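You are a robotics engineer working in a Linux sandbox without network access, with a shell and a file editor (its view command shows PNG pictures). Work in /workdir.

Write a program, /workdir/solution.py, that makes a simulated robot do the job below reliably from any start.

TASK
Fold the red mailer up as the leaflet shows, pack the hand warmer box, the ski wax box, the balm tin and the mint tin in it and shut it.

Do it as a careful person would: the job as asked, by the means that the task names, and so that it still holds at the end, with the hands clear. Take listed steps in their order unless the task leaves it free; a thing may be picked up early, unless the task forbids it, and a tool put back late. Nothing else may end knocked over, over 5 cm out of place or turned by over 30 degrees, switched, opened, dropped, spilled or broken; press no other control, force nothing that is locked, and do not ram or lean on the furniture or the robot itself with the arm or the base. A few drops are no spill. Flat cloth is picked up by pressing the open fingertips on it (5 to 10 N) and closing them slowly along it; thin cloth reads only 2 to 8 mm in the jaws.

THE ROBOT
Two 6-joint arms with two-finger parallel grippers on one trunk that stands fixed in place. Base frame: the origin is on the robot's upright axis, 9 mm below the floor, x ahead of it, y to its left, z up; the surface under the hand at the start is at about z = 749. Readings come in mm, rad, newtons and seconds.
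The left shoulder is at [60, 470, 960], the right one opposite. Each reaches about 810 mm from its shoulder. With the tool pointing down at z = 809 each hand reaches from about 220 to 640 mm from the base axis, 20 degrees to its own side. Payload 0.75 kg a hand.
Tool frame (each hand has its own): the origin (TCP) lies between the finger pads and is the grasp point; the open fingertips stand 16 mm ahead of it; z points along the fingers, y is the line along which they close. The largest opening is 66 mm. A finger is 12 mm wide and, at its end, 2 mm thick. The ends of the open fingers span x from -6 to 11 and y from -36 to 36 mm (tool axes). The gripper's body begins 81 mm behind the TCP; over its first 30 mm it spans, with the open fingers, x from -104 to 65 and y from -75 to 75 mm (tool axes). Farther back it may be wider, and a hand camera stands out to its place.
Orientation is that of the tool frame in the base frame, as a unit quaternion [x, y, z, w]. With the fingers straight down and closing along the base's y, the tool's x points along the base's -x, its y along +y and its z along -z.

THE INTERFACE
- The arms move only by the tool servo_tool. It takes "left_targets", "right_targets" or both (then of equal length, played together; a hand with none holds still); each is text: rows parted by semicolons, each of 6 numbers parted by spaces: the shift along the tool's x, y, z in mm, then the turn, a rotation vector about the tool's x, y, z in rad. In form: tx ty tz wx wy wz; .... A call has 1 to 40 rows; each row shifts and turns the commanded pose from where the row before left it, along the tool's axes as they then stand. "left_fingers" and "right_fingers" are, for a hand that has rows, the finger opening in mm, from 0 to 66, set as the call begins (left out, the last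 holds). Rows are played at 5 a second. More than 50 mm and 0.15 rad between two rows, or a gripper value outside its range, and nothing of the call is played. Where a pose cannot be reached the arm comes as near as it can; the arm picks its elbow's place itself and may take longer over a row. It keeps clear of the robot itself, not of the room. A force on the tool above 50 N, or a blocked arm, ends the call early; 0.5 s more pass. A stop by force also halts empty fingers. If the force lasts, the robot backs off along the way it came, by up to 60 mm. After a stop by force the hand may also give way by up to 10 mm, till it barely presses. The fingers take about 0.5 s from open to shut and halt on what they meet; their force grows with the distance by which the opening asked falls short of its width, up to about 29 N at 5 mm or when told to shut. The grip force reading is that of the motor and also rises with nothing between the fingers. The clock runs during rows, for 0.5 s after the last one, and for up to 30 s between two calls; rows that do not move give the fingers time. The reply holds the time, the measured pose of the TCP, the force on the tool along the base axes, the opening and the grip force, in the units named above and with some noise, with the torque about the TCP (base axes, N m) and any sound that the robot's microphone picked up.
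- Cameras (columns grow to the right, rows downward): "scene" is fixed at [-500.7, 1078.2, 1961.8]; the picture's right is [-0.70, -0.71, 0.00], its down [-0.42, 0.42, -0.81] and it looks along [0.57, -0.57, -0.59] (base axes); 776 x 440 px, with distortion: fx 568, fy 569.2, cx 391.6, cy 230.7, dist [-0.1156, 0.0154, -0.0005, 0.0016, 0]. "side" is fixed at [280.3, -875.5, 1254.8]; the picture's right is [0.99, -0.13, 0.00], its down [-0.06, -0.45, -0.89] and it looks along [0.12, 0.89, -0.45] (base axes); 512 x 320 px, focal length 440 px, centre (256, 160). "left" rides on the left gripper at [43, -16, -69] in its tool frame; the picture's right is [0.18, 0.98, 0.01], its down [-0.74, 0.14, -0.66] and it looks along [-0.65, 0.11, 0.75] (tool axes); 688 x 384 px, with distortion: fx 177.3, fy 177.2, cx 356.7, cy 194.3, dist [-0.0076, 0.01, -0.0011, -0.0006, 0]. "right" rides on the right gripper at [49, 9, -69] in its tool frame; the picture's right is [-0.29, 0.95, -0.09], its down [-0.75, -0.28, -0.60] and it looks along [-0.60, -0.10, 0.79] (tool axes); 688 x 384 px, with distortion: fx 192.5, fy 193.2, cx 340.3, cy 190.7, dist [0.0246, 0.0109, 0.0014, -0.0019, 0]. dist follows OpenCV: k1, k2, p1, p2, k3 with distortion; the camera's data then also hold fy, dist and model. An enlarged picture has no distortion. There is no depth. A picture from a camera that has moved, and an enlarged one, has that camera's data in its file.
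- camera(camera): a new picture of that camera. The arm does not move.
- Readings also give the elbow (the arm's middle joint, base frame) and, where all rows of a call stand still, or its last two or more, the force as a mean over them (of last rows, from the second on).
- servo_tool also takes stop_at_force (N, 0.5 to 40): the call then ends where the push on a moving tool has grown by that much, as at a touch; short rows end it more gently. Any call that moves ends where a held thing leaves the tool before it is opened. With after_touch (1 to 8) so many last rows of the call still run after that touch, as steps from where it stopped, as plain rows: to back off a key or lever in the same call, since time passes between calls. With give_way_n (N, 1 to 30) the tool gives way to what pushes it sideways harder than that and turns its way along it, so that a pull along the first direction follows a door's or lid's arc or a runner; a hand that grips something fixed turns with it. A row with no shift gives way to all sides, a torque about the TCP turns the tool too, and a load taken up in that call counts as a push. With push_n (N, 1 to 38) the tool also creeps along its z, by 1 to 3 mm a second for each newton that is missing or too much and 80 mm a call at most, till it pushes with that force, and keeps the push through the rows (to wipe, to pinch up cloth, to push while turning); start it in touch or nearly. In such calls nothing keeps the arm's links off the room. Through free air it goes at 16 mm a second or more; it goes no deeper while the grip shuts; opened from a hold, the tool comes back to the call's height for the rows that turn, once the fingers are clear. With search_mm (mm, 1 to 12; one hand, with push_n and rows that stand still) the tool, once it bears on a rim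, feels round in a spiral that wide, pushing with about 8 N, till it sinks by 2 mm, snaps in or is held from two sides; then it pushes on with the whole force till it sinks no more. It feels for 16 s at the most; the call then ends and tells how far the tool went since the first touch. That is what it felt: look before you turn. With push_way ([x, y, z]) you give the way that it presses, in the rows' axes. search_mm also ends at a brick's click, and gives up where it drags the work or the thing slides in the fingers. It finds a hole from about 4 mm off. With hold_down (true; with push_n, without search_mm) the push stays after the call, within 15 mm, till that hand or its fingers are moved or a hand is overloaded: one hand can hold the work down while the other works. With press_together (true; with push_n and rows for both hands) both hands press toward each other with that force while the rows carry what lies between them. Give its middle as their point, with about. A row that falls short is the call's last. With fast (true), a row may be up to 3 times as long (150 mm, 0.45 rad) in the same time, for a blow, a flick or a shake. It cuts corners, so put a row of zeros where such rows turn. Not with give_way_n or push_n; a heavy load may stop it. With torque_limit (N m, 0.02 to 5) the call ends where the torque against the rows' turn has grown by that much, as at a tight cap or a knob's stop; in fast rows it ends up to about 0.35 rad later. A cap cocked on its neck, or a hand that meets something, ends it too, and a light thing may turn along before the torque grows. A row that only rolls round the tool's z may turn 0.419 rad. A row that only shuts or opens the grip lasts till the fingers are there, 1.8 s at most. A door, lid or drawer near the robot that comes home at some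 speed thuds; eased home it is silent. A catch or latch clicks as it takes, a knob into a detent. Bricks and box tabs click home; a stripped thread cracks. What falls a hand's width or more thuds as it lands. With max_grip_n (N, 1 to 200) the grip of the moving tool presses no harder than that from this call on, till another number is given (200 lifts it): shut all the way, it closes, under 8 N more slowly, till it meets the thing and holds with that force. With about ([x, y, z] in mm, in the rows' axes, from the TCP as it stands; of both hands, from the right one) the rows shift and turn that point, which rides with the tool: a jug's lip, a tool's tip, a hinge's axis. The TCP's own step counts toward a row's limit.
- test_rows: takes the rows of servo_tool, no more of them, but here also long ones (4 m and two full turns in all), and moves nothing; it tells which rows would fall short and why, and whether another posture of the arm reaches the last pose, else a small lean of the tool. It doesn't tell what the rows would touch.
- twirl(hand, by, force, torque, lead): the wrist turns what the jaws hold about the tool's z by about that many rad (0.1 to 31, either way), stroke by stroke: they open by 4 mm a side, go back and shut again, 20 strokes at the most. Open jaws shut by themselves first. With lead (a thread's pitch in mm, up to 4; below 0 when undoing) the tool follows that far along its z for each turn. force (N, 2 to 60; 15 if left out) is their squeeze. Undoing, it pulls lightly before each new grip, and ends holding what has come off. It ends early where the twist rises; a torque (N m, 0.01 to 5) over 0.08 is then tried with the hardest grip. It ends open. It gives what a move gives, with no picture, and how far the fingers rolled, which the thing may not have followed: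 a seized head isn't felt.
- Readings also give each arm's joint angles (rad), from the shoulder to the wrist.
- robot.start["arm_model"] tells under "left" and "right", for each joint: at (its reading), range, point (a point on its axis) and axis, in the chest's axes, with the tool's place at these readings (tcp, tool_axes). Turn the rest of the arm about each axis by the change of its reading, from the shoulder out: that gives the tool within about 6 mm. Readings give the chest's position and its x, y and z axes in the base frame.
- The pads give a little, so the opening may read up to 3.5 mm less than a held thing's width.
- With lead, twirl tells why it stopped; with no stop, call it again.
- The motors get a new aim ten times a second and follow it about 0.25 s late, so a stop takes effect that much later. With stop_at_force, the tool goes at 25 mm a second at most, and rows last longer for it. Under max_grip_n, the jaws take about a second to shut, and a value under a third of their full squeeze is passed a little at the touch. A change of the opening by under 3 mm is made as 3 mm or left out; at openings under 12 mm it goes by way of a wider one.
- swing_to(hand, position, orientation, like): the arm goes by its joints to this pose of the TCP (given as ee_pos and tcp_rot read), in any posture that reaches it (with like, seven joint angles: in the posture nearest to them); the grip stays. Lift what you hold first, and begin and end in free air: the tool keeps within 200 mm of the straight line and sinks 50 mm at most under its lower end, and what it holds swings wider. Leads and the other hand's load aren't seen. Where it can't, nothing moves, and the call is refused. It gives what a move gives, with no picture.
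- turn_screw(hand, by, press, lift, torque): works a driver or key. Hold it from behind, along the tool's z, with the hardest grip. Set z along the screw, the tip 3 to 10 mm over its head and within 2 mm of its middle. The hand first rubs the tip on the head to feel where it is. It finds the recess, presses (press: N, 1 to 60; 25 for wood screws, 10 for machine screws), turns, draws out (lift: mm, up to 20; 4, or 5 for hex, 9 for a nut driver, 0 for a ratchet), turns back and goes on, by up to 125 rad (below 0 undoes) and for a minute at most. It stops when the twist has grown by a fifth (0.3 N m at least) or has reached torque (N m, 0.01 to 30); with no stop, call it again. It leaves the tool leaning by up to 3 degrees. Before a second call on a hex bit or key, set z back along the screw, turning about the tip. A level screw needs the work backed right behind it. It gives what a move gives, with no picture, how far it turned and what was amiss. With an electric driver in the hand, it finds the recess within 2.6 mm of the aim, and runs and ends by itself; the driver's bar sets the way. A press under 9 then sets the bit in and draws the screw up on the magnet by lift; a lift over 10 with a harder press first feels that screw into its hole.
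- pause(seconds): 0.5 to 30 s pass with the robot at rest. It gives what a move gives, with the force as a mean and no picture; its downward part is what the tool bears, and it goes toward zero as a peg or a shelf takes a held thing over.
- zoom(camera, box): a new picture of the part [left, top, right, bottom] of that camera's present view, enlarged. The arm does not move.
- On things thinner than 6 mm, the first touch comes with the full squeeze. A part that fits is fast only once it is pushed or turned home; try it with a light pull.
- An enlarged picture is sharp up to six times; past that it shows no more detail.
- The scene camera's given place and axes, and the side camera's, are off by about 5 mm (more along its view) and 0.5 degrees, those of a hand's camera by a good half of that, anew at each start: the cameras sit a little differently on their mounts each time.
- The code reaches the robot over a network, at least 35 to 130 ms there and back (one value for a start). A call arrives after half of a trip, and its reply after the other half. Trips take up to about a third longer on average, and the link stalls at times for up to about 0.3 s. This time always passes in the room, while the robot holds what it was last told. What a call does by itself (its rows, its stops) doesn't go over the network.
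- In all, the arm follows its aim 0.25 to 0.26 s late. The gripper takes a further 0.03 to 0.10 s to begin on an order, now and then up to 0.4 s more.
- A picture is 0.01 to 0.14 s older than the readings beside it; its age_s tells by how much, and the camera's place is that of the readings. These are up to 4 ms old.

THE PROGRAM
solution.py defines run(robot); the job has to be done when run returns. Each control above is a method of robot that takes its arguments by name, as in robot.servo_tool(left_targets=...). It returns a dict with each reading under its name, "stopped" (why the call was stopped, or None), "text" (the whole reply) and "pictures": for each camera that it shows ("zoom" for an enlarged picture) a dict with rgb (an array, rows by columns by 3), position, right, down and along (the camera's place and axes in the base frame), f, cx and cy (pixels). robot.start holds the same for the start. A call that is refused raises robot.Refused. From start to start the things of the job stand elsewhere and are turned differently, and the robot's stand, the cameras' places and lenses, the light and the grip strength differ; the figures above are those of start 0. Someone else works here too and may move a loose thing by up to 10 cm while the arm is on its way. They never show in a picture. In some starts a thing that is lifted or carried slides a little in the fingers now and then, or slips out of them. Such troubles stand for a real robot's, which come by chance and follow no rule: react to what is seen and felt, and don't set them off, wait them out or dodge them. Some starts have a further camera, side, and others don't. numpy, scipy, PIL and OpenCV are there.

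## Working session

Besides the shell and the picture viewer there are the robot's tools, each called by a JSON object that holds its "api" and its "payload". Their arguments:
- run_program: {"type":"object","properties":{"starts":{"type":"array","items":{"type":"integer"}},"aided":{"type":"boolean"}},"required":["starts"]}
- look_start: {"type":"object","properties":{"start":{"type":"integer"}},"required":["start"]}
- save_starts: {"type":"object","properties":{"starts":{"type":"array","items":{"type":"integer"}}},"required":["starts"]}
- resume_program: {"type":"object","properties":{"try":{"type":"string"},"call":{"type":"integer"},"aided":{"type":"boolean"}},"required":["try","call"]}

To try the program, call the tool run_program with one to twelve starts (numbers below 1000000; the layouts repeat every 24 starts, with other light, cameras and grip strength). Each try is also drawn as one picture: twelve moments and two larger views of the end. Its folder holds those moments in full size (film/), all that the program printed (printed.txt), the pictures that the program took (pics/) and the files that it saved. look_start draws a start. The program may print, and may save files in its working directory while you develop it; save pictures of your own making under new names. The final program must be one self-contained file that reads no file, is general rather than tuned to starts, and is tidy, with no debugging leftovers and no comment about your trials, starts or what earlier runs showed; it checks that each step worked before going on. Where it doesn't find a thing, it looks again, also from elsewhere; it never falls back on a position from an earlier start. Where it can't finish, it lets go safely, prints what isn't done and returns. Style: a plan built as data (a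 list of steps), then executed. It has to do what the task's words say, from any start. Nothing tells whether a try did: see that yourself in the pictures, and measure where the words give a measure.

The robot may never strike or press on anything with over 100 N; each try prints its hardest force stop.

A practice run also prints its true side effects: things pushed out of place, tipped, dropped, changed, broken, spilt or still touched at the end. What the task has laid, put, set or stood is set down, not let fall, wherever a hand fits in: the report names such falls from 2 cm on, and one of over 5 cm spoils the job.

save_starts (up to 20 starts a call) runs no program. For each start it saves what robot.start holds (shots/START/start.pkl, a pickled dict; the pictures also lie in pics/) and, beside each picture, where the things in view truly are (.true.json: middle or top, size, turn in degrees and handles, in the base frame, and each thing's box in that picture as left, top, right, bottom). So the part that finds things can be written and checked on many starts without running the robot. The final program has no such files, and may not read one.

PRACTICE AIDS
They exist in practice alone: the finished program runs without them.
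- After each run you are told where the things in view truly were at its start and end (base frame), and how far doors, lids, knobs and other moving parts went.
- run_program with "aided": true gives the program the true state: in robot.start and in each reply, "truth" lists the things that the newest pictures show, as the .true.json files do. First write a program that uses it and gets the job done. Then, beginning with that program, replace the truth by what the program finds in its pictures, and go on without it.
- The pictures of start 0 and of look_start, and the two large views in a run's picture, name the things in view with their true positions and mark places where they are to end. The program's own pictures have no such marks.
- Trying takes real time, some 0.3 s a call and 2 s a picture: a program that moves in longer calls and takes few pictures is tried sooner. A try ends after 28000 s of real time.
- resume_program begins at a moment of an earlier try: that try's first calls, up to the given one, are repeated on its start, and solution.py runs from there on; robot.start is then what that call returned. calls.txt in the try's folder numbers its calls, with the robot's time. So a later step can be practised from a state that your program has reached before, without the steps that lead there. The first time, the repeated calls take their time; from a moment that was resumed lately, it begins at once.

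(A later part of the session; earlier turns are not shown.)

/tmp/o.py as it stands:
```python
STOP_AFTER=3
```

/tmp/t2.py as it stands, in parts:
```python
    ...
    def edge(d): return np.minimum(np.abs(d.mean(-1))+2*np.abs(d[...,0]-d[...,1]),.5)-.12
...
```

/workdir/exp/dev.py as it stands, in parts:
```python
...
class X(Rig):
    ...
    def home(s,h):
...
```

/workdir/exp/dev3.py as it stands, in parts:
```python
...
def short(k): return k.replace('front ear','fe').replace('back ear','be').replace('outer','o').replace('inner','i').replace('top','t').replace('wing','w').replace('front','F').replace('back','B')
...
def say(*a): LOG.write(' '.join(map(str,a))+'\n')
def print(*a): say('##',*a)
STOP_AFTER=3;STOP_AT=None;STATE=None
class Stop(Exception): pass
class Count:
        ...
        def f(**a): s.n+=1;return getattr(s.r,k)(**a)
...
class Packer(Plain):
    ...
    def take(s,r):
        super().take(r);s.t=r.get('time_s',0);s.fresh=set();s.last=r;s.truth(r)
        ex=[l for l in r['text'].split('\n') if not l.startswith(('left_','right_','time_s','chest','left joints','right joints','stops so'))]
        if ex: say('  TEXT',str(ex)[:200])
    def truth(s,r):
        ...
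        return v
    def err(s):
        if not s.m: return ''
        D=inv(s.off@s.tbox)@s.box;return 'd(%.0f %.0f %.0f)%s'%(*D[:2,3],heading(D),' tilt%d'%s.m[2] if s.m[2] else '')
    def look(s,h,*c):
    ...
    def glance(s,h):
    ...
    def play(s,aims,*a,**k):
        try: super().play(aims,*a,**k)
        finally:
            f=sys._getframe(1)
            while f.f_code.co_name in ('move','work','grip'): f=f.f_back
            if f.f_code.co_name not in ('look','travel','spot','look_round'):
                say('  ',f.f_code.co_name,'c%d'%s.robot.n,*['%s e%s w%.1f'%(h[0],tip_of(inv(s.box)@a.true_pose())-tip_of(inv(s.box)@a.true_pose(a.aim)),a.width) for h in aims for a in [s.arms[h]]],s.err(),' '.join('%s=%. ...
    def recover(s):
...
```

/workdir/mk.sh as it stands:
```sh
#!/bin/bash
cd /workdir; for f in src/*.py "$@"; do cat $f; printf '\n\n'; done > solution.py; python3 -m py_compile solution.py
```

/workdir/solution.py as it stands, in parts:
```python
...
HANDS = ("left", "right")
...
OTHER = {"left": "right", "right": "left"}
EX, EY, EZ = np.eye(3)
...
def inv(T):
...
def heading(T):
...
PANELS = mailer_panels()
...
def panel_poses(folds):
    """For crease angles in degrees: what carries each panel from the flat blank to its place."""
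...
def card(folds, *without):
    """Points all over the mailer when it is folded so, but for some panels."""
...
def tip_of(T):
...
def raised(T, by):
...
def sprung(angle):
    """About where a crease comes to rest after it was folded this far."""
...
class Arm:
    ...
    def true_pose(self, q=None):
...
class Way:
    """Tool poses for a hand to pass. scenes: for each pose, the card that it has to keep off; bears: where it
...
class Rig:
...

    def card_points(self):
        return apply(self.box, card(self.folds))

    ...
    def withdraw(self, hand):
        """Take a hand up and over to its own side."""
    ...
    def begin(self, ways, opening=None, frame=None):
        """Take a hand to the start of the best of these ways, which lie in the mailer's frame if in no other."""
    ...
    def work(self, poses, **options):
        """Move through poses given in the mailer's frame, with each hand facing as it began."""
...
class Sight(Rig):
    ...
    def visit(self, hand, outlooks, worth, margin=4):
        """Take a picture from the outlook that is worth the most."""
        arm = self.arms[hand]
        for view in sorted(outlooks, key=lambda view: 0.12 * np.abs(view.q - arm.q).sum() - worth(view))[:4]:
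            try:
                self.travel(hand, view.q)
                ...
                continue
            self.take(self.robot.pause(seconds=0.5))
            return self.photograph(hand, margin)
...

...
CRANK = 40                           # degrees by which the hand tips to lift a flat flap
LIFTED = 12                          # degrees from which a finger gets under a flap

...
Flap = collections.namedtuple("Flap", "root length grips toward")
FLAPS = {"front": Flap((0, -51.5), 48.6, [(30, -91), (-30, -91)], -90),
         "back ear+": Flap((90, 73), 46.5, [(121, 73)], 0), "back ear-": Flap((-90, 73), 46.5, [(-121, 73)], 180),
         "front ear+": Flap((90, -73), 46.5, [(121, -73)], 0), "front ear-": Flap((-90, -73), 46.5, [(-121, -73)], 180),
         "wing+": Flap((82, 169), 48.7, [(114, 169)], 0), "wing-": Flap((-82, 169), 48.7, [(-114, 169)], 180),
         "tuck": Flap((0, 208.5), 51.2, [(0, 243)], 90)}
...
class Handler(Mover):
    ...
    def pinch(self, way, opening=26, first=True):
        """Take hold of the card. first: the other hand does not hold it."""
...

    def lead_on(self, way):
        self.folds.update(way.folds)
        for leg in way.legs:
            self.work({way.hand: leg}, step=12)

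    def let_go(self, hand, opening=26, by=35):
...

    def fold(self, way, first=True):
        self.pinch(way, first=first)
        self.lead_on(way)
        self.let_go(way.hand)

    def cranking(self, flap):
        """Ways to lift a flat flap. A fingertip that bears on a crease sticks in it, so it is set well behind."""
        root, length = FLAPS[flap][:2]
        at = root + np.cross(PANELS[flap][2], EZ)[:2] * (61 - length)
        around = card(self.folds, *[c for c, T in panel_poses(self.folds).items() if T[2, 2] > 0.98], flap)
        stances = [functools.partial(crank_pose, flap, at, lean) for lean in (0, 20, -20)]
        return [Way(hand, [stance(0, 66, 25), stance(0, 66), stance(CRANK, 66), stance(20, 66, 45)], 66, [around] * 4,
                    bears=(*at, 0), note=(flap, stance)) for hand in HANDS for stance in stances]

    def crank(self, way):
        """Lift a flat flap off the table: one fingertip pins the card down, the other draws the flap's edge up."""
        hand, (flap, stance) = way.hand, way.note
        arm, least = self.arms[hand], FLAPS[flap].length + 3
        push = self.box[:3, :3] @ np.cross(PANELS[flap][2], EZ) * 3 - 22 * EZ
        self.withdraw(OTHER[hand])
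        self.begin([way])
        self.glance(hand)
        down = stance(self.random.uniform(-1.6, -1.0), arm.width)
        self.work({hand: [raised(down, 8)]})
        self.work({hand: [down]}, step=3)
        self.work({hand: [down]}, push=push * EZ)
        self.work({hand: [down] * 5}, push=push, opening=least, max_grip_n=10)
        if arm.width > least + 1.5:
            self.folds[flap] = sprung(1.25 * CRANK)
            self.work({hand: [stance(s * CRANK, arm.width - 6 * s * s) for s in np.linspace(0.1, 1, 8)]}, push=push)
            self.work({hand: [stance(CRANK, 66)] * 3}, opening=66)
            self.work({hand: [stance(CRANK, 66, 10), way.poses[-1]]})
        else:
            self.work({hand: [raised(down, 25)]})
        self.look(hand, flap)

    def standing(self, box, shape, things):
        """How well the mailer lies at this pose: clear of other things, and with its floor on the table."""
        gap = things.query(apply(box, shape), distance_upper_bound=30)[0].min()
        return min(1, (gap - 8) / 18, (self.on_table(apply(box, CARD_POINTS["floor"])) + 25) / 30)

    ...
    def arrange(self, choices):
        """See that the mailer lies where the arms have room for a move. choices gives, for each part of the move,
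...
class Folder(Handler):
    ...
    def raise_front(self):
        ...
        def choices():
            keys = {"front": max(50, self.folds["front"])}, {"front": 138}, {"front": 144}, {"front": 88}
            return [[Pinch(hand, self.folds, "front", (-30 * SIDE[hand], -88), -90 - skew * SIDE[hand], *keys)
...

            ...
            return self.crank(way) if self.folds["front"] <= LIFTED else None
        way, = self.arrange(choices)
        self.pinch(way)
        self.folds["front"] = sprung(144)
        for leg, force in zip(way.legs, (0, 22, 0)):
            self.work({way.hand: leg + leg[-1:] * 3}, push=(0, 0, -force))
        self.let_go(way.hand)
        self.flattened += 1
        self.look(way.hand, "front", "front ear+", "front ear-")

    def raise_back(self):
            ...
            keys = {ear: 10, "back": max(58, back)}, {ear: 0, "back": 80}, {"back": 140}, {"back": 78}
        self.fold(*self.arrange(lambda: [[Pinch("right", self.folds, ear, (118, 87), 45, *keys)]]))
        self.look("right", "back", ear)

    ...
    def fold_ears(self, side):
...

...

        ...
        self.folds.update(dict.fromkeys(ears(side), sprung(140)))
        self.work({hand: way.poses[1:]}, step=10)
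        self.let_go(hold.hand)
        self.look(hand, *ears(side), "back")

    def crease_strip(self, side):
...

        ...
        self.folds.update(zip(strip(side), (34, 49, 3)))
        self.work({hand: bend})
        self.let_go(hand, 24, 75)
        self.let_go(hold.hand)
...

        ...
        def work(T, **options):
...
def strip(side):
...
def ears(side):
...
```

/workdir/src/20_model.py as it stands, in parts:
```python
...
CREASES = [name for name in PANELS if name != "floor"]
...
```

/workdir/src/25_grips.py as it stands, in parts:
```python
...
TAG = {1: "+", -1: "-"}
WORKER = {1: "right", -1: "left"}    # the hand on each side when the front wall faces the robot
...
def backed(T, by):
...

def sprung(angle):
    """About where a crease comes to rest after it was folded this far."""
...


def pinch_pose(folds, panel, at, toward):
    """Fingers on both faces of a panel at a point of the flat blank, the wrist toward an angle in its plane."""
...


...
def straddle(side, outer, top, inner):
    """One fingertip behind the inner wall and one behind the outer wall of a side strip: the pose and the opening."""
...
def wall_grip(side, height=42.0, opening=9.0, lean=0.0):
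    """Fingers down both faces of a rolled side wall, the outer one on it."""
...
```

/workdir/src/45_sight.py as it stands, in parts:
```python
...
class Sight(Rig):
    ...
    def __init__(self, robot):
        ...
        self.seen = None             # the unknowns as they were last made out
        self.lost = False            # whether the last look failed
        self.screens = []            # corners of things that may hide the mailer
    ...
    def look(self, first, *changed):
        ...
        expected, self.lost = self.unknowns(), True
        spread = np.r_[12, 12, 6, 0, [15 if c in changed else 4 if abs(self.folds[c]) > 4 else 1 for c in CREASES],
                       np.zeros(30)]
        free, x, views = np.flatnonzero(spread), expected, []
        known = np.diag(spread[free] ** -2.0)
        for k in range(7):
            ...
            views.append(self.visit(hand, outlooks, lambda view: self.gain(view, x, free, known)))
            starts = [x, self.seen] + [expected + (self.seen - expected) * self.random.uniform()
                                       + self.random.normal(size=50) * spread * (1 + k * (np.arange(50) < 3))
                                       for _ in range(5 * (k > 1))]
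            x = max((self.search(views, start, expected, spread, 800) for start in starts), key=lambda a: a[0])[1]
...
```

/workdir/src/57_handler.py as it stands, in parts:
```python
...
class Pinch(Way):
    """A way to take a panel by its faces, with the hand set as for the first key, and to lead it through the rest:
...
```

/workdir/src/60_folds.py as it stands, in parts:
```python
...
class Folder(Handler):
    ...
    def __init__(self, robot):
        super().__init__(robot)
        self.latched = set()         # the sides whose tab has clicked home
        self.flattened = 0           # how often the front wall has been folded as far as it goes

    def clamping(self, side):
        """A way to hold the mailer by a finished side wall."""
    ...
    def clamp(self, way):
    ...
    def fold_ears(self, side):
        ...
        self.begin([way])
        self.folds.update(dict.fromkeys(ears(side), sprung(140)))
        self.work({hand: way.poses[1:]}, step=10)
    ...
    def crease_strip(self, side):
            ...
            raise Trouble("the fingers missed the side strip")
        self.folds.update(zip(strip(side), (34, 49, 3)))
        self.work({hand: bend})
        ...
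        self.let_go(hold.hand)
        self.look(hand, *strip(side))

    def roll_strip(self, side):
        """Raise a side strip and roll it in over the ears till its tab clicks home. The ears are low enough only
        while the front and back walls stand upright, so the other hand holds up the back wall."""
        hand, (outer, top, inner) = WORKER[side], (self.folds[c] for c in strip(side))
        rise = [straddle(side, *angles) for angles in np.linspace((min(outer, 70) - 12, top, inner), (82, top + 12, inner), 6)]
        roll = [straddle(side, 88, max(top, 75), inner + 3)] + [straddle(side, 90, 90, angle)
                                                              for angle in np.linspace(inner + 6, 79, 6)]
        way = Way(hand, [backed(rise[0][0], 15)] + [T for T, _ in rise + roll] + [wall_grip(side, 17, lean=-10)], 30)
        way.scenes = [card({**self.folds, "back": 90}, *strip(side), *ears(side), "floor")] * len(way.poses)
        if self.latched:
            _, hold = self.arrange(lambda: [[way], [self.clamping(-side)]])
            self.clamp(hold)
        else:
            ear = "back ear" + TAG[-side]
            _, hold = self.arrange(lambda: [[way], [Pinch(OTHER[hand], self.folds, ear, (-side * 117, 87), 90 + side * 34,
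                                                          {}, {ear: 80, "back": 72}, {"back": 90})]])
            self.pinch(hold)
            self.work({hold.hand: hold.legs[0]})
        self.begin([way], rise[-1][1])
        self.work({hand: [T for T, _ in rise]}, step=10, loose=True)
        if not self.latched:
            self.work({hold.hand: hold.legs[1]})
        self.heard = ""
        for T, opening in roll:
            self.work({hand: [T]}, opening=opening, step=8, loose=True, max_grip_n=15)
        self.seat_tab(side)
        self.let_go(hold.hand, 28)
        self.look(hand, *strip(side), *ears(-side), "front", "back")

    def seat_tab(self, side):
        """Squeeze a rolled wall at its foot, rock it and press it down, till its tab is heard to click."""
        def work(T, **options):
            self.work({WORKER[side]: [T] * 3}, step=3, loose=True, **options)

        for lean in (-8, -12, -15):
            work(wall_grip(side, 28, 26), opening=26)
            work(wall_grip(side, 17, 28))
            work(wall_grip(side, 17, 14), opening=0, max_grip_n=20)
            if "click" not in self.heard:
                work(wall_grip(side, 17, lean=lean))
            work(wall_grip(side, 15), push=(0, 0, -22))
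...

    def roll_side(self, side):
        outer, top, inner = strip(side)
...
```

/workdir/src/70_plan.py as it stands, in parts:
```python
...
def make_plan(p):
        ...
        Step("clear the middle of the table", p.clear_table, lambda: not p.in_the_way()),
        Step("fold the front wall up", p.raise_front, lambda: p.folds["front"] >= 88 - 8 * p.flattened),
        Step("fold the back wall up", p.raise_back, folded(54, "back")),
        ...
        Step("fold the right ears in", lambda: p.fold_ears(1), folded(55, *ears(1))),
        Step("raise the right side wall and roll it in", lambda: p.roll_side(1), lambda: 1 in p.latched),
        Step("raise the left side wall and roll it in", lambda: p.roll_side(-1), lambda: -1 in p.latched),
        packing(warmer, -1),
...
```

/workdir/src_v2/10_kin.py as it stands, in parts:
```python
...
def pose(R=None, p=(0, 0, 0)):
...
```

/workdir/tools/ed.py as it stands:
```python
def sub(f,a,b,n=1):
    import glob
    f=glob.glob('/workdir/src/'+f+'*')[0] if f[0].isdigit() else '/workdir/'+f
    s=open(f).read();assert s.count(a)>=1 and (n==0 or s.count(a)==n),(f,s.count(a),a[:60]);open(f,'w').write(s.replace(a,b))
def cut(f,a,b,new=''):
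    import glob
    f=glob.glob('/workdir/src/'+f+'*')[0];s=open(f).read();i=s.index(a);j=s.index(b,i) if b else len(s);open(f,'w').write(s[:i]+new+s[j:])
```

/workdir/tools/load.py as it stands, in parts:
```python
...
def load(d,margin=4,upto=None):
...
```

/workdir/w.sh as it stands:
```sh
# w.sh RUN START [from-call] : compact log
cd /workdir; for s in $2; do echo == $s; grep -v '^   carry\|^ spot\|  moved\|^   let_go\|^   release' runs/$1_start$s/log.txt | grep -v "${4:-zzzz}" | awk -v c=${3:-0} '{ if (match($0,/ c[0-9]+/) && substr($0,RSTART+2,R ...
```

```bash
cd /workdir
python3 - <<'E'
import sys;sys.path.insert(0,'tools')
from ed import *
sub('57','Flap((0, -51.5), 48.6,','Flap((0, -51.5), 57.2,')
cut('57','    def cranking','    def standing','''    def cranking(self, flap):
        """Ways to lift a flat flap. A fingertip that bears on a crease sticks in it, so it is set well behind."""
        root, length, grips, _ = FLAPS[flap]
        along, inward = PANELS[flap][2][:2], np.cross(PANELS[flap][2], EZ)[:2]
        behind = max(5.5, 61 - length) + self.random.uniform(-1, 1)
        places = [root + along * (along @ np.subtract(grip, root)) + inward * behind for grip in grips]
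        around = card(self.folds, *[c for c, T in panel_poses(self.folds).items() if T[2, 2] > 0.98], flap)
        stances = [functools.partial(crank_pose, flap, at, lean) for at in places for lean in (0, 20, -20)]
        return [Way(hand, [stance(0, 66, 25), stance(0, 66), stance(CRANK, 66), stance(20, 66, 45)], 66, [around] * 4,
                    bears=(*stance.args[1], 0), note=(flap, stance)) for hand in HANDS for stance in stances]

    def crank(self, way):
        """Lift a flat flap off the table: one fingertip pins the card down, the other draws the flap's edge up."""
        hand, (flap, stance) = way.hand, way.note
        arm, least = self.arms[hand], FLAPS[flap].length + 0.5
        push = self.box[:3, :3] @ np.cross(PANELS[flap][2], EZ) - 25 * EZ
        self.withdraw(OTHER[hand])
        self.begin([way])
        self.glance(hand)
        down = stance(self.random.uniform(-1.7, -1.1), arm.width)
        self.work({hand: [raised(down, 8)]})
        self.work({hand: [down]}, step=3)
        self.work({hand: [down]}, push=push * EZ)
        self.work({hand: [down] * 5}, push=push * EZ, opening=least, max_grip_n=11)
        if arm.width > least + 1.5:
            self.folds[flap] = sprung(1.25 * CRANK)
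            self.work({hand: [stance(s * CRANK, arm.width - (arm.width - least) * s * s / 2)
                              for s in np.linspace(0.1, 1, 8)]}, push=push)
            self.work({hand: [stance(CRANK, 66)] * 3}, opening=66)
            self.work({hand: [stance(CRANK, 66, 10), way.poses[-1]]})
        else:
            self.work({hand: [raised(down, 25)]})
        self.look(hand, flap)

''')
sub('35','''    def card_points(self):''','''    def wait(self, seconds=0.5):
        self.take(self.robot.pause(seconds=seconds))

    def card_points(self):''')
sub('45','self.take(self.robot.pause(seconds=0.5))','self.wait()',0)
# dwell
sub('57','''        for leg in way.legs:
            self.work({way.hand: leg}, step=12)
''','''        for leg, press in itertools.zip_longest(way.legs, presses):
            self.work({way.hand: leg}, step=12, push=(0, 0, -(press or 0)))
            if press is not None:
                self.wait(SETTING)
''')
sub('57','''    def lead_on(self, way):
''','''    def lead_on(self, way, presses=()):
        """presses: for each leg after which the crease is given time to set, the force that holds it down."""
''')
sub('57','''    def fold(self, way, first=True):
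        self.pinch(way, first=first)
        self.lead_on(way)''','''    def fold(self, way, *presses, first=True):
        self.pinch(way, first=first)
        self.lead_on(way, presses)''')
sub('57','LIFTED = 12 ','SETTING = 8                          # seconds for which a crease is held, so that it springs back less\nLIFTED = 12 ')
sub('60','''        way, = self.arrange(choices)
        self.pinch(way)
        self.folds["front"] = sprung(144)
        for leg, force in zip(way.legs, (0, 22, 0)):
            self.work({way.hand: leg + leg[-1:] * 3}, push=(0, 0, -force))
        self.let_go(way.hand)
''','''        way, = self.arrange(choices)
        self.fold(way, None, 22)
''')
sub('60','{"front": 144}, {"front": 88}','{"front": 144}, {"front": 92}')
sub('60','''(118, 87), 45, *keys)]]))''','''(118, 87), 45, *keys)]]), None, 0)''')
sub('60','''        self.work({hand: way.poses[1:]}, step=10)
''','''        for poses in np.split(way.poses[1:], (12, 28)):
            self.work({hand: poses}, step=10)
            self.wait(SETTING)
''')
sub('60','''        self.work({hand: bend})
''','''        self.work({hand: bend[:-2]})
        self.wait(SETTING)
        self.work({hand: bend[-2:]})
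''')
sub('exp/dev3.py',"""say('  ',f.f_code.co_name,'c%d'%s.robot.n,*['%s e%s w%.1f'%(h[0],tip_of(inv(s.box)@a.true_pose())-tip_of(inv(s.box)@a.true_pose(a.aim)),a.width) for h in aims for a in [s.arms[h]]],s.err(),' '.join('%s=%.0f'%(short(k),v) for k,v in s.tfolds.items() if abs(v)>=2 and k in s.fresh))""",
"""s.line(f.f_code.co_name,aims)
    def line(s,name,hands):
        ch={k:v for k,v in s.tfolds.items() if abs(v-SHOWN.get(k,0))>=1.5};SHOWN.update(ch)
        say('  ',name if name!=SHOWN.get('name') else '','c%d'%s.robot.n,*['%s %d,%d,%d w%.1f'%(h[0],*np.round(tip_of(inv(s.box)@a.true_pose())-tip_of(inv(s.box)@a.true_pose(a.aim))),a.width) for h in hands for a in [s.arms[h]]],s.err(3),' '.join('%s=%.0f'%(short(k),v) for k,v in ch.items()));SHOWN['name']=name""")
sub('exp/dev3.py',"def err(s):","def err(s,least=0):")
sub('exp/dev3.py',"return 'd(%.0f %.0f %.0f)%s'%(*D[:2,3],heading(D),' tilt%d'%s.m[2] if s.m[2] else '')","return ('d%d,%d,%d'%tuple(np.round([*D[:2,3],heading(D)])) if np.abs([*D[:2,3],heading(D)]).max()>=least else '')+(' tilt%d'%s.m[2] if s.m[2]>1 else '')")
sub('exp/dev3.py',"STOP_AFTER=3;","SHOWN={};STOP_AFTER=3;")
sub('exp/dev3.py',"say('  TEXT',str(ex)[:200])","say('  TEXT',str(ex).replace('; the commanded pose is now the measured one','')[:160])")
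E
grep -n "\.fold(\|lead_on" src/6*.py
cat > tools/res.sh <<'E'
# res.sh RUN_startN CALL [extra python file]: build a solution that resumes from the state saved at that call
cd /workdir; python3 -c "
import pickle;d=pickle.load(open('runs/$1/states.pkl','rb'));print('STATE=%r'%d[$2])" > /tmp/s.py; ./mk.sh exp/dev3.py /tmp/s.py ${3:-/tmp/o.py}
E
chmod +x tools/res.sh; echo "STOP_AFTER=1;STOP_AT=lambda s: s.folds['inner+']>30" > /tmp/o.py; tools/res.sh 060_start3 292; sed -n '290,294p' runs/060_start3/calls.txt | cut -c1-100; ls -la solution.py
```

```text
src/60_folds.py:36:        self.fold(way, None, 22)
src/60_folds.py:49:        self.fold(*self.arrange(lambda: [[Pinch("right", self.folds, ear, (118, 87), 45, *keys)]]), None, 0)
src/60_folds.py:72:        self.lead_on(hold)
src/60_folds.py:97:        self.lead_on(hold)
src/65_packer.py:47:            self.fold(tuck, first=False)
src/65_packer.py:49:        self.lead_on(left)
src/65_packer.py:50:        self.lead_on(right)
290 474.5 s pause
291 474.6 s camera
292 479.8 s swing_to
293 482.1 s swing_to
294 483.3 s servo_tool
-rw-r--r-- 1 agent agent 231345 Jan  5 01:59 solution.py
```

{"api": "resume_program", "payload": {"try": "060_start3", "call": 291, "aided": true}}

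```text
start 3: the program ran to its end; ended at 1093 s after 323 calls; force stops 0; side effects: none; picture: runs/061_start3/film.png
truly, at the start (base frame, mm): red mailer middle [483.0, 46.0, 751.0], turned 85.0 degrees; hand warmer box middle [420.0, -251.0, 758.0], turned 152.0 degrees; red mailer inside top [479.0, 47.0, 753.0], turned 85.0 degrees; ski wax box middle [417.0, 305.0, 758.0], turned 141.0 degrees; balm tin middle [361.0, 265.0, 759.0], turned -19.0 degrees; mint tin middle [317.0, -225.0, 758.0], turned -15.0 degrees; red mailer right back ear middle [415.0, 166.0, 751.0], turned to 0.0 degrees (shut 90.0, open 0.0); red mailer right lid wing middle [334.0, 164.0, 751.0], turned to 0.0 degrees (shut 90.0, open 0.0); red mailer right outer wall middle [494.0, 168.0, 751.0], turned to -0.0 degrees (shut 90.0, open 0.0); red mailer right wall top middle [498.0, 200.0, 751.0], turned to -0.0 degrees (shut 90.0, open 0.0); red mailer back wall middle [403.0, 54.0, 751.0], turned to -0.0 degrees (shut 90.0, open 0.0); red mailer lid middle [324.0, 61.0, 751.0], turned to -0.0 degrees (shut 90.0, open 0.0); red mailer right inner wall middle [500.0, 232.0, 751.0], turned to -0.0 degrees (shut 90.0, open 0.0); red mailer tuck flap middle [249.0, 68.0, 751.0], turned to -0.0 degrees (shut 90.0, open 0.0); red mailer left lid wing middle [314.0, -41.0, 751.0], turned to 0.0 degrees (shut 90.0, open 0.0); red mailer left back ear middle [394.0, -58.0, 751.0], turned to 0.0 degrees (shut 90.0, open 0.0)
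truly, at the end (base frame, mm): red mailer middle [407.0, -25.0, 751.0], turned -81.0 degrees; hand warmer box middle [397.0, -410.0, 758.0], turned 0.0 degrees; red mailer inside top [411.0, -25.0, 753.0], turned -81.0 degrees; ski wax box middle [440.0, 413.0, 758.0], turned 180.0 degrees; balm tin middle [540.0, 414.0, 759.0], turned -38.0 degrees; mint tin middle [298.0, -411.0, 758.0], turned 0.0 degrees; red mailer tuck flap middle [459.0, -17.0, 934.0], turned to -0.0 degrees (shut 90.0, open 0.0); red mailer left lid wing middle [441.0, 85.0, 860.0], turned to 1.3 degrees (shut 90.0, open 0.0); red mailer lid middle [458.0, -17.0, 859.0], turned to -0.0 degrees (shut 90.0, open 0.0); red mailer left front ear middle [363.0, 60.0, 779.0], turned to 86.7 degrees (shut 90.0, open 0.0); red mailer front wall middle [355.0, -34.0, 780.0], turned to 88.4 degrees (shut 90.0, open 0.0); red mailer left back ear middle [421.0, 73.0, 779.0], turned to 78.2 degrees (shut 90.0, open 0.0); red mailer left outer wall middle [387.0, 96.0, 752.0], turned to 0.5 degrees (shut 90.0, open 0.0); red mailer left wall top middle [382.0, 128.0, 752.0], turned to 0.2 degrees (shut 90.0, open 0.0); red mailer left inner wall middle [377.0, 159.0, 752.0], turned to 0.1 degrees (shut 90.0, open 0.0); red mailer right lid wing middle [475.0, -119.0, 860.0], turned to 1.0 degrees (shut 90.0, open 0.0)
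truly, parts that move: red mailer right back ear turns from 90 (shut) to 0 (open) degrees: 0 at the start, -0.3 to 132.1 on the way, 89.4 at the end; red mailer right lid wing turns from 90 (shut) to 0 (open) degrees: 0 at the start, 0 to 1 on the way, 1 at the end; red mailer right outer wall turns from 90 (shut) to 0 (open) degrees: -0 at the start, -0.1 to 90.4 on the way, 89.6 at the end; red mailer right wall top turns from 90 (shut) to 0 (open) degrees: -0 at the start, -0.2 to 104.7 on the way, 81.4 at the end; red mailer back wall turns from 90 (shut) to 0 (open) degrees: -0 at the start, -0.1 to 135.9 on the way, 89.7 at the end; red mailer lid turns from 90 (shut) to 0 (open) degrees: -0 at the start, -0 to 0.5 on the way, -0 at the end; red mailer right inner wall turns from 90 (shut) to 0 (open) degrees: -0 at the start, -0 to 109.5 on the way, 97.8 at the end; red mailer tuck flap turns from 90 (shut) to 0 (open) degrees: -0 at the start, -0 to -0 on the way, -0 at the end
```

```bash
cd /workdir && ./w.sh 061 3 0 "glance" | cut -c1-150
```

```text
== 3
 TEXT ['taken']
 pinch c300 r 0,0,-1 w26.1 F=48 be+=25
 c301 r 0,1,0 w2.0 
 lead_on c302 r -1,0,2 w2.0 F=136 fe+=-2 fe-=-2
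 c303 r -1,1,0 w2.0 F=145 fe+=-16 fe-=-16
 c305 r -1,0,1 w2.0 F=92 fe+=-11 fe-=-11
 c307 r 0,-2,-1 w26.1 
# raise_front c322 t527 v1:3 cpu4 (393 -85 -129) d-1,2,0 F=87 fe+=-11 fe-=-11
 pinch c329 r -1,1,0 w26.1 
 c330 r 0,1,-2 w2.3 
 lead_on c331 r 2,3,-1 w2.3 d32,23,-18 
 c333 r 0,1,-1 w26.1 d32,23,-18 
# shift c346 t561 v5:3 cpu4 (385 -47 -111) d-1,1,1 F=87
 pinch c352 r 0,1,0 w26.1 
 c353 r -1,0,2 w2.0 be+=58
 lead_on c354 r -1,3,4 w2.0 tilt2 B=35 be+=29
 c355 r -2,2,4 w2.0 tilt2 B=91 be+=1
 c357 r -1,0,0 w2.0 d1,3,1 B=59 be+=10
 c359 r -1,0,0 w26.1 d1,3,1 
# raise_back c369 t612 v9:2 cpu1 (384 -45 -111) d0,2,1 B=48 be+=11
 pinch c375 l 0,0,0 w26.1 
 c376 l 0,1,0 w2.3 
 lead_on c377 l 0,1,0 w2.3 d18,-8,-14 B=46
 c379 l -2,1,-2 w26.5 d18,-8,-14 
# shift c387 t644 v12:2 cpu1 (396 -29 -96) d1,1,1 F=87
 pinch c394 r 0,0,-1 w26.1 
 c395 r 0,1,1 w2.0 B=56
 lead_on c396 r -1,3,2 w2.0 tilt2 B=77 be+=0
 c397 r 0,3,2 w2.3 d2,3,0 B=136
 c399 r 1,-1,-2 w2.0 d1,3,0 B=78
 c401 r 0,0,-1 w26.1 d1,3,0 
# raise_back c410 t690 v15:2 cpu1 (393 -28 -95) d0,0,1 B=76 be+=10
 pinch c415 r 1,0,-1 w26.1 
 c416 r 1,0,-1 w2.0 
 lead_on c417 r 0,0,0 w2.0 
 fold_ears c420 l -3,0,-2 w0.0 d-3,-2,4 B=72 be-=132
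 c422 l -3,4,1 w0.0 fe-=146 be-=78
 c424 l 1,0,0 w0.0 fe-=87
 c427 r 0,0,1 w26.1 
# fold_ears c438 t760 v18:2 cpu1 (392 -30 -95) d1,0,0 B=72 fe-=85 be-=79
 pinch c444 l 0,-1,-2 w25.7 
 c445 l 0,0,-2 w2.0 
 lead_on c446 l 0,0,-1 w2.0 
 fold_ears c449 r 4,4,1 w0.0 d5,-3,-4 B=71 be+=132
 c451 r 5,2,-3 w0.0 fe+=146 be+=78
 c453 r -1,0,1 w0.0 fe+=87
 c456 l 0,0,0 w26.1 
# fold_ears c482 t861 v21:5 cpu11 (392 -29 -95) d0,1,0 B=71 fe+=88 be+=79
 pinch c488 r 0,0,-1 w25.7 
 c489 r 1,0,-1 w2.3 
 lead_on c490 r 2,-1,-1 w2.3 d1,-12,-13 
 c492 r 0,0,0 w26.1 d1,-12,-13 
# shift c505 t895 v27:3 cpu4 (406 -27 -82) d0,1,0 F=87
 pinch c511 l -1,-1,-1 w26.1 
 c512 l 0,-2,-1 w2.0 
 lead_on c513 l 0,-1,-1 w2.0 
 c514 l 0,0,-1 w2.0 tilt11 
 crease_strip c517 r 1,-1,-2 w21.8 tilt11 
 c518 l 0,1,0 w2.0 o+=4 t+=2
 c519 r 2,-1,-2 w22.2 o+=24 t+=8 i+=7
 c520 r 1,0,-1 w2.7 o+=32 t+=14 i+=2
 c521 r -4,1,2 w2.3 o+=8 t+=104 i+=0
 c523 r 1,1,0 w2.3 o+=41 t+=58
 c525 r 2,0,-1 w24.2 o+=29
 c526 l 0,1,0 w26.1 
 c527 l 0,2,-1 w26.1 
# crease_strip c552 t984 v31:5 cpu11 (406 -26 -81) d1,1,1 o+=28 t+=57 i+=4/1
 pinch c559 l -1,0,-1 w26.1 
 c560 l -1,0,-1 w2.0 
 roll_strip c561 l 0,0,-1 w2.0 d0,-3,-1 B=72
 c564 r 2,0,-1 w54.2 o+=75 t+=79 i+=3 be+=84
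 c565 l -1,3,0 w2.0 d3,-3,0 be+=88 be-=81
 c566 r 2,1,1 w54.2 d3,-3,0 o+=82 t+=84
 c567 r 0,1,2 w48.4 o+=86 t+=96 i+=5 fe+=89
 c568 r 0,2,5 w42.9 d3,-2,0 t+=94 i+=16
 TEXT ['stopped in row 3 (right hand): the held thing left the tool']
 c572 r 0,2,2 w34.7 d3,-2,0 o+=88 t+=99 i+=29
 TEXT ['stopped in row 3 (right hand): the held thing left the tool']
 c576 r 0,2,3 w29.2 d3,-1,0 i+=42
 c577 r -1,2,3 w21.4 i+=58
 c578 r -1,1,5 w17.6 i+=64
 seat_tab c579 r 0,0,0 w26.1 i+=57 be-=79
 c580 r 0,1,2 w26.5 i+=60
 c581 r -3,0,2 w20.7 t+=87 i+=77
 c582 r -5,1,5 w21.4 o+=90 t+=82 i+=83 be+=90
 c583 r -3,1,5 w17.9 o+=89 i+=87
 c584 r -1,-1,4 w17.9 be-=78
 c585 r 2,0,-1 w26.1 
 c586 r 1,1,0 w26.1 i+=78 be-=80
 c587 r 1,1,1 w8.6 t+=71 i+=110
 c588 r 0,4,7 w10.5 tilt2 o+=90 t+=73 i+=107 o-=2
 c589 r 0,2,2 w8.6 
 c590 r 1,0,1 w8.6 t+=75 i+=105
 c591 r 2,-1,-1 w25.7 t+=79 i+=100
 TEXT ['heard: click']
 c592 r 2,0,-1 w25.7 
 c593 r 1,1,0 w8.6 t+=81
 c594 r 0,-1,0 w8.6 
 c595 r 0,-1,1 w8.6 
 c596 r 1,-1,-1 w25.4 i+=98
 c597 r 0,1,0 w25.4 
 c599 l 0,1,0 w28.1 
# roll_strip c615 t1092 v37:3 cpu4 (406 -27 -81) d1,1,1 F=89 B=90 o+=88 t+=115/81 i+=70/98 fe-=85 be-=81
## stop
```

```bash
cd /workdir
cat src/65_packer.py src/55_mover.py
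```

```text
# ---------------------------------------------------------------- packing and shutting

class Packer(Folder):
    """The moves that fill the tray and shut its lid."""

    def in_the_way(self):
        return [good for good in self.goods
                if good.seat is None and np.abs(apply(good.pose, good.points())[:, 1]).min() < WORK_WIDTH]

    def clear_table(self):
        for good in sorted(self.in_the_way(), key=lambda good: -abs(good.pose[1, 3])):
            self.spot(good)
            try:
                self.park(good)
            except NoWay:
                continue

    def pack(self, good, side, under=None):
        """Lay a thing in one half of the tray, lengthwise from front to back."""
        z = CARD + (Good.height if under else 0)
        x = under.seat[0, 3] if under else side * (53.5 - good.size[0] / 2)
        seat, high = pose(p=(x, 2, z)), 72 - z
        self.spot(good)
        hand = HANDS[int(good.pose[1, 3] < 0)]
        route = [pose(p=(-SIDE[hand] * 190, -25, 72)), pose(p=(x, -10, 72)), raised(seat, high), seat]
        self.arrange(lambda: [[Way(hand, [grasp(T, 21) for T in route], 60, rolls=ROLLS[:1])]])
        ways = self.carrying_ways(good, [self.box @ T for T in route], (22, 27), rolls=ROLLS[:1])
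        self.mind_things(but=good)
        if not self.rate(ways, BASE)[1]:
            return self.park(good)
        self.carry(good, ways)
        good.pose, good.seat = None, seat
        self.mind_things()
        self.look(hand)

    def wing_pinching(self, side, *keys):
        return Pinch(WORKER[side], self.folds, "wing" + TAG[side], (side * 114, 172), 90 - side * 55, {}, *keys,
                     rolls=[ROLLS[side < 0]])

    def fold_flaps(self):
        """Fold the tuck flap and the lid's wings in, each while the other hand holds a wing."""
        right, left = (self.wing_pinching(side, {"wing" + TAG[side]: 112}, {"wing" + TAG[side]: 60}) for side in (1, -1))
        tuck = Pinch("left", self.folds, "tuck", (-58, 240), 158, {}, {"tuck": 128}, {"tuck": 74})
        self.arrange(lambda: [[right], [left], [tuck]])
        self.pinch(right)
        if self.folds["tuck"] < 40:
            self.fold(tuck, first=False)
        self.pinch(left, first=False)
        self.lead_on(left)
        self.lead_on(right)
        for hand in HANDS:
            self.let_go(hand)
        self.look("right", "tuck", "wing+", "wing-")

    def shut(self):
        """Lower the lid with its wings held in till the side walls keep them; then bend the tuck flap in behind the
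        front wall and press the lid down."""
        def pinned(lid, wing):
            return pinch_pose({**self.folds, "lid": lid, "wing-": wing}, "wing-", (-118, 165), 133)

        def poked(lid, wing, off=0):
            at = outside_point({**self.folds, "lid": lid, "wing+": wing}, "wing+", (118, 172), 2.5 + off)
            return tool_at(at, (0.8, 0, 0.6), EY)

        def astride(lid, tuck, out=35, opening=None, slope=None):
            folds = {**self.folds, "lid": lid, "tuck": tuck}
            on_tuck, on_lid = outside_point(folds, "tuck", (25, 208.5 + out)), outside_point(folds, "lid", (25, 175.5))
            across = unit(on_tuck - on_lid) if slope is None else turn(EX, slope) @ -EY
            opening = opening or np.linalg.norm(on_tuck - on_lid)
            return tool_at(on_lid + across * opening / 2, np.cross(across, EX) + 0.25 * EX, across), opening

        lid, wing, tuck = self.folds["lid"], self.folds["wing-"], max(60, self.folds["tuck"])
        lids = np.linspace(lid, 34, 5)[1:]
        pins = [pinned(lid, max(wing, angle)) for angle in (65, 85, 95, 96, 96)] + [pinned(a, 95) for a in lids]
        pokes = [poked(lid, angle) for angle in (45, 60, 80, 100, 115)] + [poked(a, 115) for a in lids]
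        closing = ([astride(*angles) for angles in ((34, tuck), (40, tuck + 5), (45, 88), (49, 102), (53, 116), (60, 117),
                                                    (65, 114), (70, 106, 28))]
                   + [astride(a, 90, opening=opening, slope=slope)
                      for a, opening, slope in ((70, 50, 20), (70, 66, 20), (80, 66, 8), (90, 66, 0))])
        first, last = pinned(lid, wing), closing[-1][0]
        pin = Way("left", [backed(first, 35), first, first] + pins, 20, rolls=ROLLS[1:])
        poke = Way("right", [poked(lid, min(40, self.folds["wing+"]), 15)] + pokes, 0, rolls=ROLLS[:1])
        close = Way("right", [backed(closing[0][0], 35)] + [T for T, _ in closing], closing[0][1])
        self.arrange(lambda: [[pin], [close], [poke]])
        self.pinch(pin, 22)
        self.begin([poke])
        self.work({"left": pins, "right": pokes}, step=6, loose=True)
        self.work({"left": [pinned(34, 91)] * 2, "right": [poked(34, 88), poked(34, 88, 40)]}, loose=True)
        self.folds.update({"lid": 34, "wing+": 88, "wing-": 90})
        self.begin([close])
        self.work({"right": close.poses[1:2]}, step=6)
        self.let_go("left", 12, 25)
        self.work({"left": [pose(p=(-50, 0, 20)) @ backed(pinned(34, 90), 25)]})
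        for T, opening in closing[1:]:
            self.work({"right": [T]}, opening=opening, step=6, loose=True, max_grip_n=15)
        self.work({"right": [last] * 2}, push=(0, 0, -10))
        self.folds.update({"lid": 90, "tuck": 90})
        self.work({"right": [raised(last, 60)]})
        self.look("right", "lid", "tuck", "wing+", "wing-")

    def release(self):
        """Open each hand that is at work and draw it back."""
        for hand, arm in self.arms.items():
            around = np.vstack([self.card_points(), self.things])
            if self.clearance(hand, arm.q, arm.width, around) < 15:
                with contextlib.suppress(Trouble):
                    self.swing(hand, arm.q)
                    self.grip(hand, min(66, arm.width + 18))
                T = arm.true_pose()
                for away in (backed(T, 60), raised(backed(T, 35), 25), raised(T, 50), backed(T, 25)):
                    with contextlib.suppress(Trouble):
                        self.swing(hand, arm.q)
                        self.move({hand: [away]}, step=10, loose=True)
                        break

    def recover(self):
        """After a move has failed: let go and see how things stand."""
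        if self.unsure is not None:
            self.release()
            self.mind_things()
            with contextlib.suppress(Trouble):
                self.look("right", *CREASES)
# ---------------------------------------------------------------- moving the goods

WORK_WIDTH = 330                     # the table is kept bare this far to either side of the robot's middle
BASE = np.eye(4)


def grasp(place, lean, tilt=0):
    """Fingers on both long sides of a thing that lies at this pose, the wrist leaning toward its near end."""
    R = turn(EY, tilt)
    return place @ tool_at((0, 0, 7 + abs(tilt) / 6), R @ turn(EX, lean) @ EZ, R @ EX)


class Mover(Surveyor):
    """Carries the goods."""

    def carrying_ways(self, good, route, leans, tilts=(0,), rolls=ROLLS):
        """Ways to pick a thing up and to take it through the poses of a route."""
        around, ways = self.card_points(), []
        lift = route[0][2, 3] - good.pose[2, 3]
        for angle, lean, tilt in itertools.product(range(0, 360, 30 if good.round else 180), leans, tilts):
            start = grasp(good.pose @ pose(turn(EZ, angle)), lean, tilt)
            poses = [raised(start, 45), start, raised(start, lift)] + [grasp(T, lean) for T in route]
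            ways += [Way(hand, poses, min(66, good.size[0] + 16), [around] * (len(poses) - 1) + [NOTHING], rolls=rolls)
                     for hand in HANDS if SIDE[hand] * good.pose[1, 3] > -150]
        return ways

    def carry(self, good, ways):
        """Pick a thing up and set it down by the best of these ways."""
        self.mind_things(but=good)
        way = self.begin(ways, frame=BASE)
        hand, arm = way.hand, self.arms[way.hand]
        above, start, *route, end = way.poses @ self.rolls[hand]
        self.move({hand: [start]}, step=8)
        self.grip(hand, 0, 9)
        if abs(arm.width - good.size[0] + 1) > 6:
            raise Trouble("the fingers missed the " + good.name)
        try:
            self.move({hand: route + [raised(end, 10)]}, step=14)
        except Trouble:
            self.swing(hand, arm.q)
            self.move({hand: [route[0], start]}, step=10)
            raise
        if arm.width < good.size[0] - 8:
            raise Trouble("the %s slipped out" % good.name)
        self.move({hand: [end]}, step=3)
        self.grip(hand, min(66, arm.width + 7))
        self.move({hand: [route[-1]]})

    def park(self, good):
        """Set a thing down out of the way, on its own side of the table."""
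        self.mind_things(but=good)
        taken = cKDTree(np.vstack([self.things, self.card_points()]) * (1, 1, 0))
        spots = block(range(240, 621, 20), np.sign(good.pose[1, 3]) * np.arange(WORK_WIDTH + 40, 500, 20), (0,))

        def is_free(place):
            points = apply(place, good.points())
            return min(self.on_table(points), *self.unsure.query(points)[0], *taken.query(points * (1, 1, 0))[0]) > 28

        spots = sorted(spots, key=lambda at: abs(abs(at[1]) - 410) + 0.3 * abs(at[0] - 400))
        places = list(filter(is_free, (self.placed(x, y, -90) for x, y, _ in spots)))[:12]
        for tilts, place in itertools.product(((0,), (12, -12)), places):
            ways = self.carrying_ways(good, [raised(place, 40), place], (0, 21, 35, 45), tilts)
            if self.rate(ways, BASE, 0.1)[1]:
                self.carry(good, ways)
                good.pose = place
                self.mind_things()
                return
        raise NoWay("there is no way to set the %s aside" % good.name)
```

```bash
cd /workdir && python3 - <<'E'
import sys;sys.path.insert(0,'tools')
from ed import *
cut('25','def sprung','def pinch_pose')
sub('57','sprung(1.25 * CRANK)','CRANK / 2')
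sub('60','sprung(140)','82')
sub('60','''        for poses in np.split(way.poses[1:], (12, 28)):
            self.work({hand: poses}, step=10)
            self.wait(SETTING)
''','''        for poses in np.split(way.poses, 2):
            self.work({hand: poses[:-3]}, step=10)
            self.wait(SETTING)
            self.work({hand: poses[-3:]}, step=10)
''')
sub('60','(34, 49, 3)','(30, 57, 2)')
sub('60','''        self.look(hand, *strip(side))
''','''        self.look(hand, *strip(side)[:2])
''')
sub('60','''        self.latched = set()         # the sides whose tab has clicked home
''','')
cut('60','    def roll_strip','    def roll_side','''    def roll_strip(self, side):
        """Raise a side strip and roll it in over the ears till its tab clicks home. The ears are low enough only
        while the front and back walls stand upright, so the other hand holds up the back wall."""
        hand, outer, ear = WORKER[side], self.folds["outer" + TAG[side]], "back ear" + TAG[-side]
        rise = [straddle(side, *angles) for angles in np.linspace((min(outer, 70) - 12, 57, 2), (84, 69, 2), 6)]
        roll = [straddle(side, 88, 78, 5)] + [straddle(side, 90, 90, angle) for angle in np.linspace(10, 64, 4)]
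        way = Way(hand, [backed(rise[0][0], 15)] + [T for T, _ in rise + roll] + [wall_grip(side, 17, lean=-10)], 30)
        way.scenes = [card({**self.folds, "back": 90}, *strip(side), *ears(side), "floor")] * len(way.poses)
        if ear in self.fast:
            _, hold = self.arrange(lambda: [[way], [self.clamping(-side)]])
            self.clamp(hold)
        else:
            _, hold = self.arrange(lambda: [[way], [Pinch(OTHER[hand], self.folds, ear, (-side * 117, 87), 90 + side * 34,
                                                          {}, {ear: 80, "back": max(72, self.folds["back"])}, {"back": 90})]])
            self.pinch(hold)
            self.work({hold.hand: hold.legs[0]})
        self.begin([way], rise[-1][1])
        self.work({hand: [T for T, _ in rise]}, step=10, loose=True)
        if ear not in self.fast:
            self.work({hold.hand: hold.legs[1]})
        self.heard = ""
        self.folds.update(zip(strip(side), (52, 57, 62)))
        for T, opening in roll:
            self.work({hand: [T]}, opening=opening, step=8, loose=True, max_grip_n=10)
        self.seat_tab(side)
        self.let_go(hold.hand, 28)
        self.look(hand, *strip(side)[::2], *ears(-side), "front", "back")

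    def seat_tab(self, side):
        """Squeeze a rolled wall at its foot, rock it and let it go, till its tab is heard to click; then press it home."""
        def work(T, **options):
            self.work({WORKER[side]: [T] * 3}, step=4, loose=True, **options)

        for lean in (8, 8, 12, 12, 15, 15):
            work(wall_grip(side, 15, 26, lean=-4), opening=26)
            work(wall_grip(side, 15, 14, lean=lean), opening=0, max_grip_n=18)
            work(wall_grip(side, 17, lean=-lean))
            work(wall_grip(side, 15), push=(0, 0, -20))
            work(wall_grip(side, 16))
            work(wall_grip(side, 17), opening=26)
            if "click" in self.heard:
                self.fast |= {*strip(side), *ears(side)}
                self.folds.update(dict.fromkeys([*self.fast, "front", "back"], 90))
                break
        work(backed(wall_grip(side, 17), 70))
        if "click" in self.heard:
            on_top = pose(p=(-side * 1.5, 0, 0)) @ wall_grip(side, 63)
            work(raised(on_top, 12), opening=0)
            work(on_top)
            work(on_top, push=(0, 0, -8))
            self.wait(SETTING)
            work(raised(on_top, 25))

''')
sub('70','lambda: 1 in p.latched','lambda: "inner+" in p.fast')
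sub('70','lambda: -1 in p.latched','lambda: "inner-" in p.fast')
sub('45','''        self.lost = False  ''','''        self.fast = set()            # the creases that a tab has locked
        self.lost = False  ''')
sub('45','''        spread = np.r_[12, 12, 6, 0, [15 if c in changed else 4 if abs(self.folds[c]) > 4 else 1 for c in CREASES],
                       np.zeros(30)]
        free, x, views = np.flatnonzero(spread), expected, []
''','''        spread = np.r_[12, 12, 6, 0, [0 if c in self.fast else 15 if c in changed else 4 if abs(self.folds[c]) > 4 else 1
                                      for c in CREASES], np.zeros(30)]
        free, x, before, views = np.flatnonzero(spread), expected, np.where(spread, self.seen, expected), []
''')
sub('45','starts = [x, self.seen] + [expected + (self.seen - expected)','starts = [x, before] + [expected + (before - expected)')
sub('45','''                                       + self.random.normal(size=50) * spread * (1 + k * (np.arange(50) < 3))
                                       for _''','''                                    + self.random.normal(size=50) * spread * (1 + k * (np.arange(50) < 3))
                                    for _''')
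sub('70','88 - 8 * p.flattened','90 - 8 * p.flattened')
E
grep -n "latched\|sprung" src/* exp/dev3.py tools/*.py | head; echo "STOP_AFTER=3" > /tmp/o.py; ./mk.sh exp/dev3.py /tmp/o.py
```

```text
tools/fake.py:47:        if w.route: P.folds.update({c:max(f[c],sprung(a)) for c,a in w.folds.items()})
```

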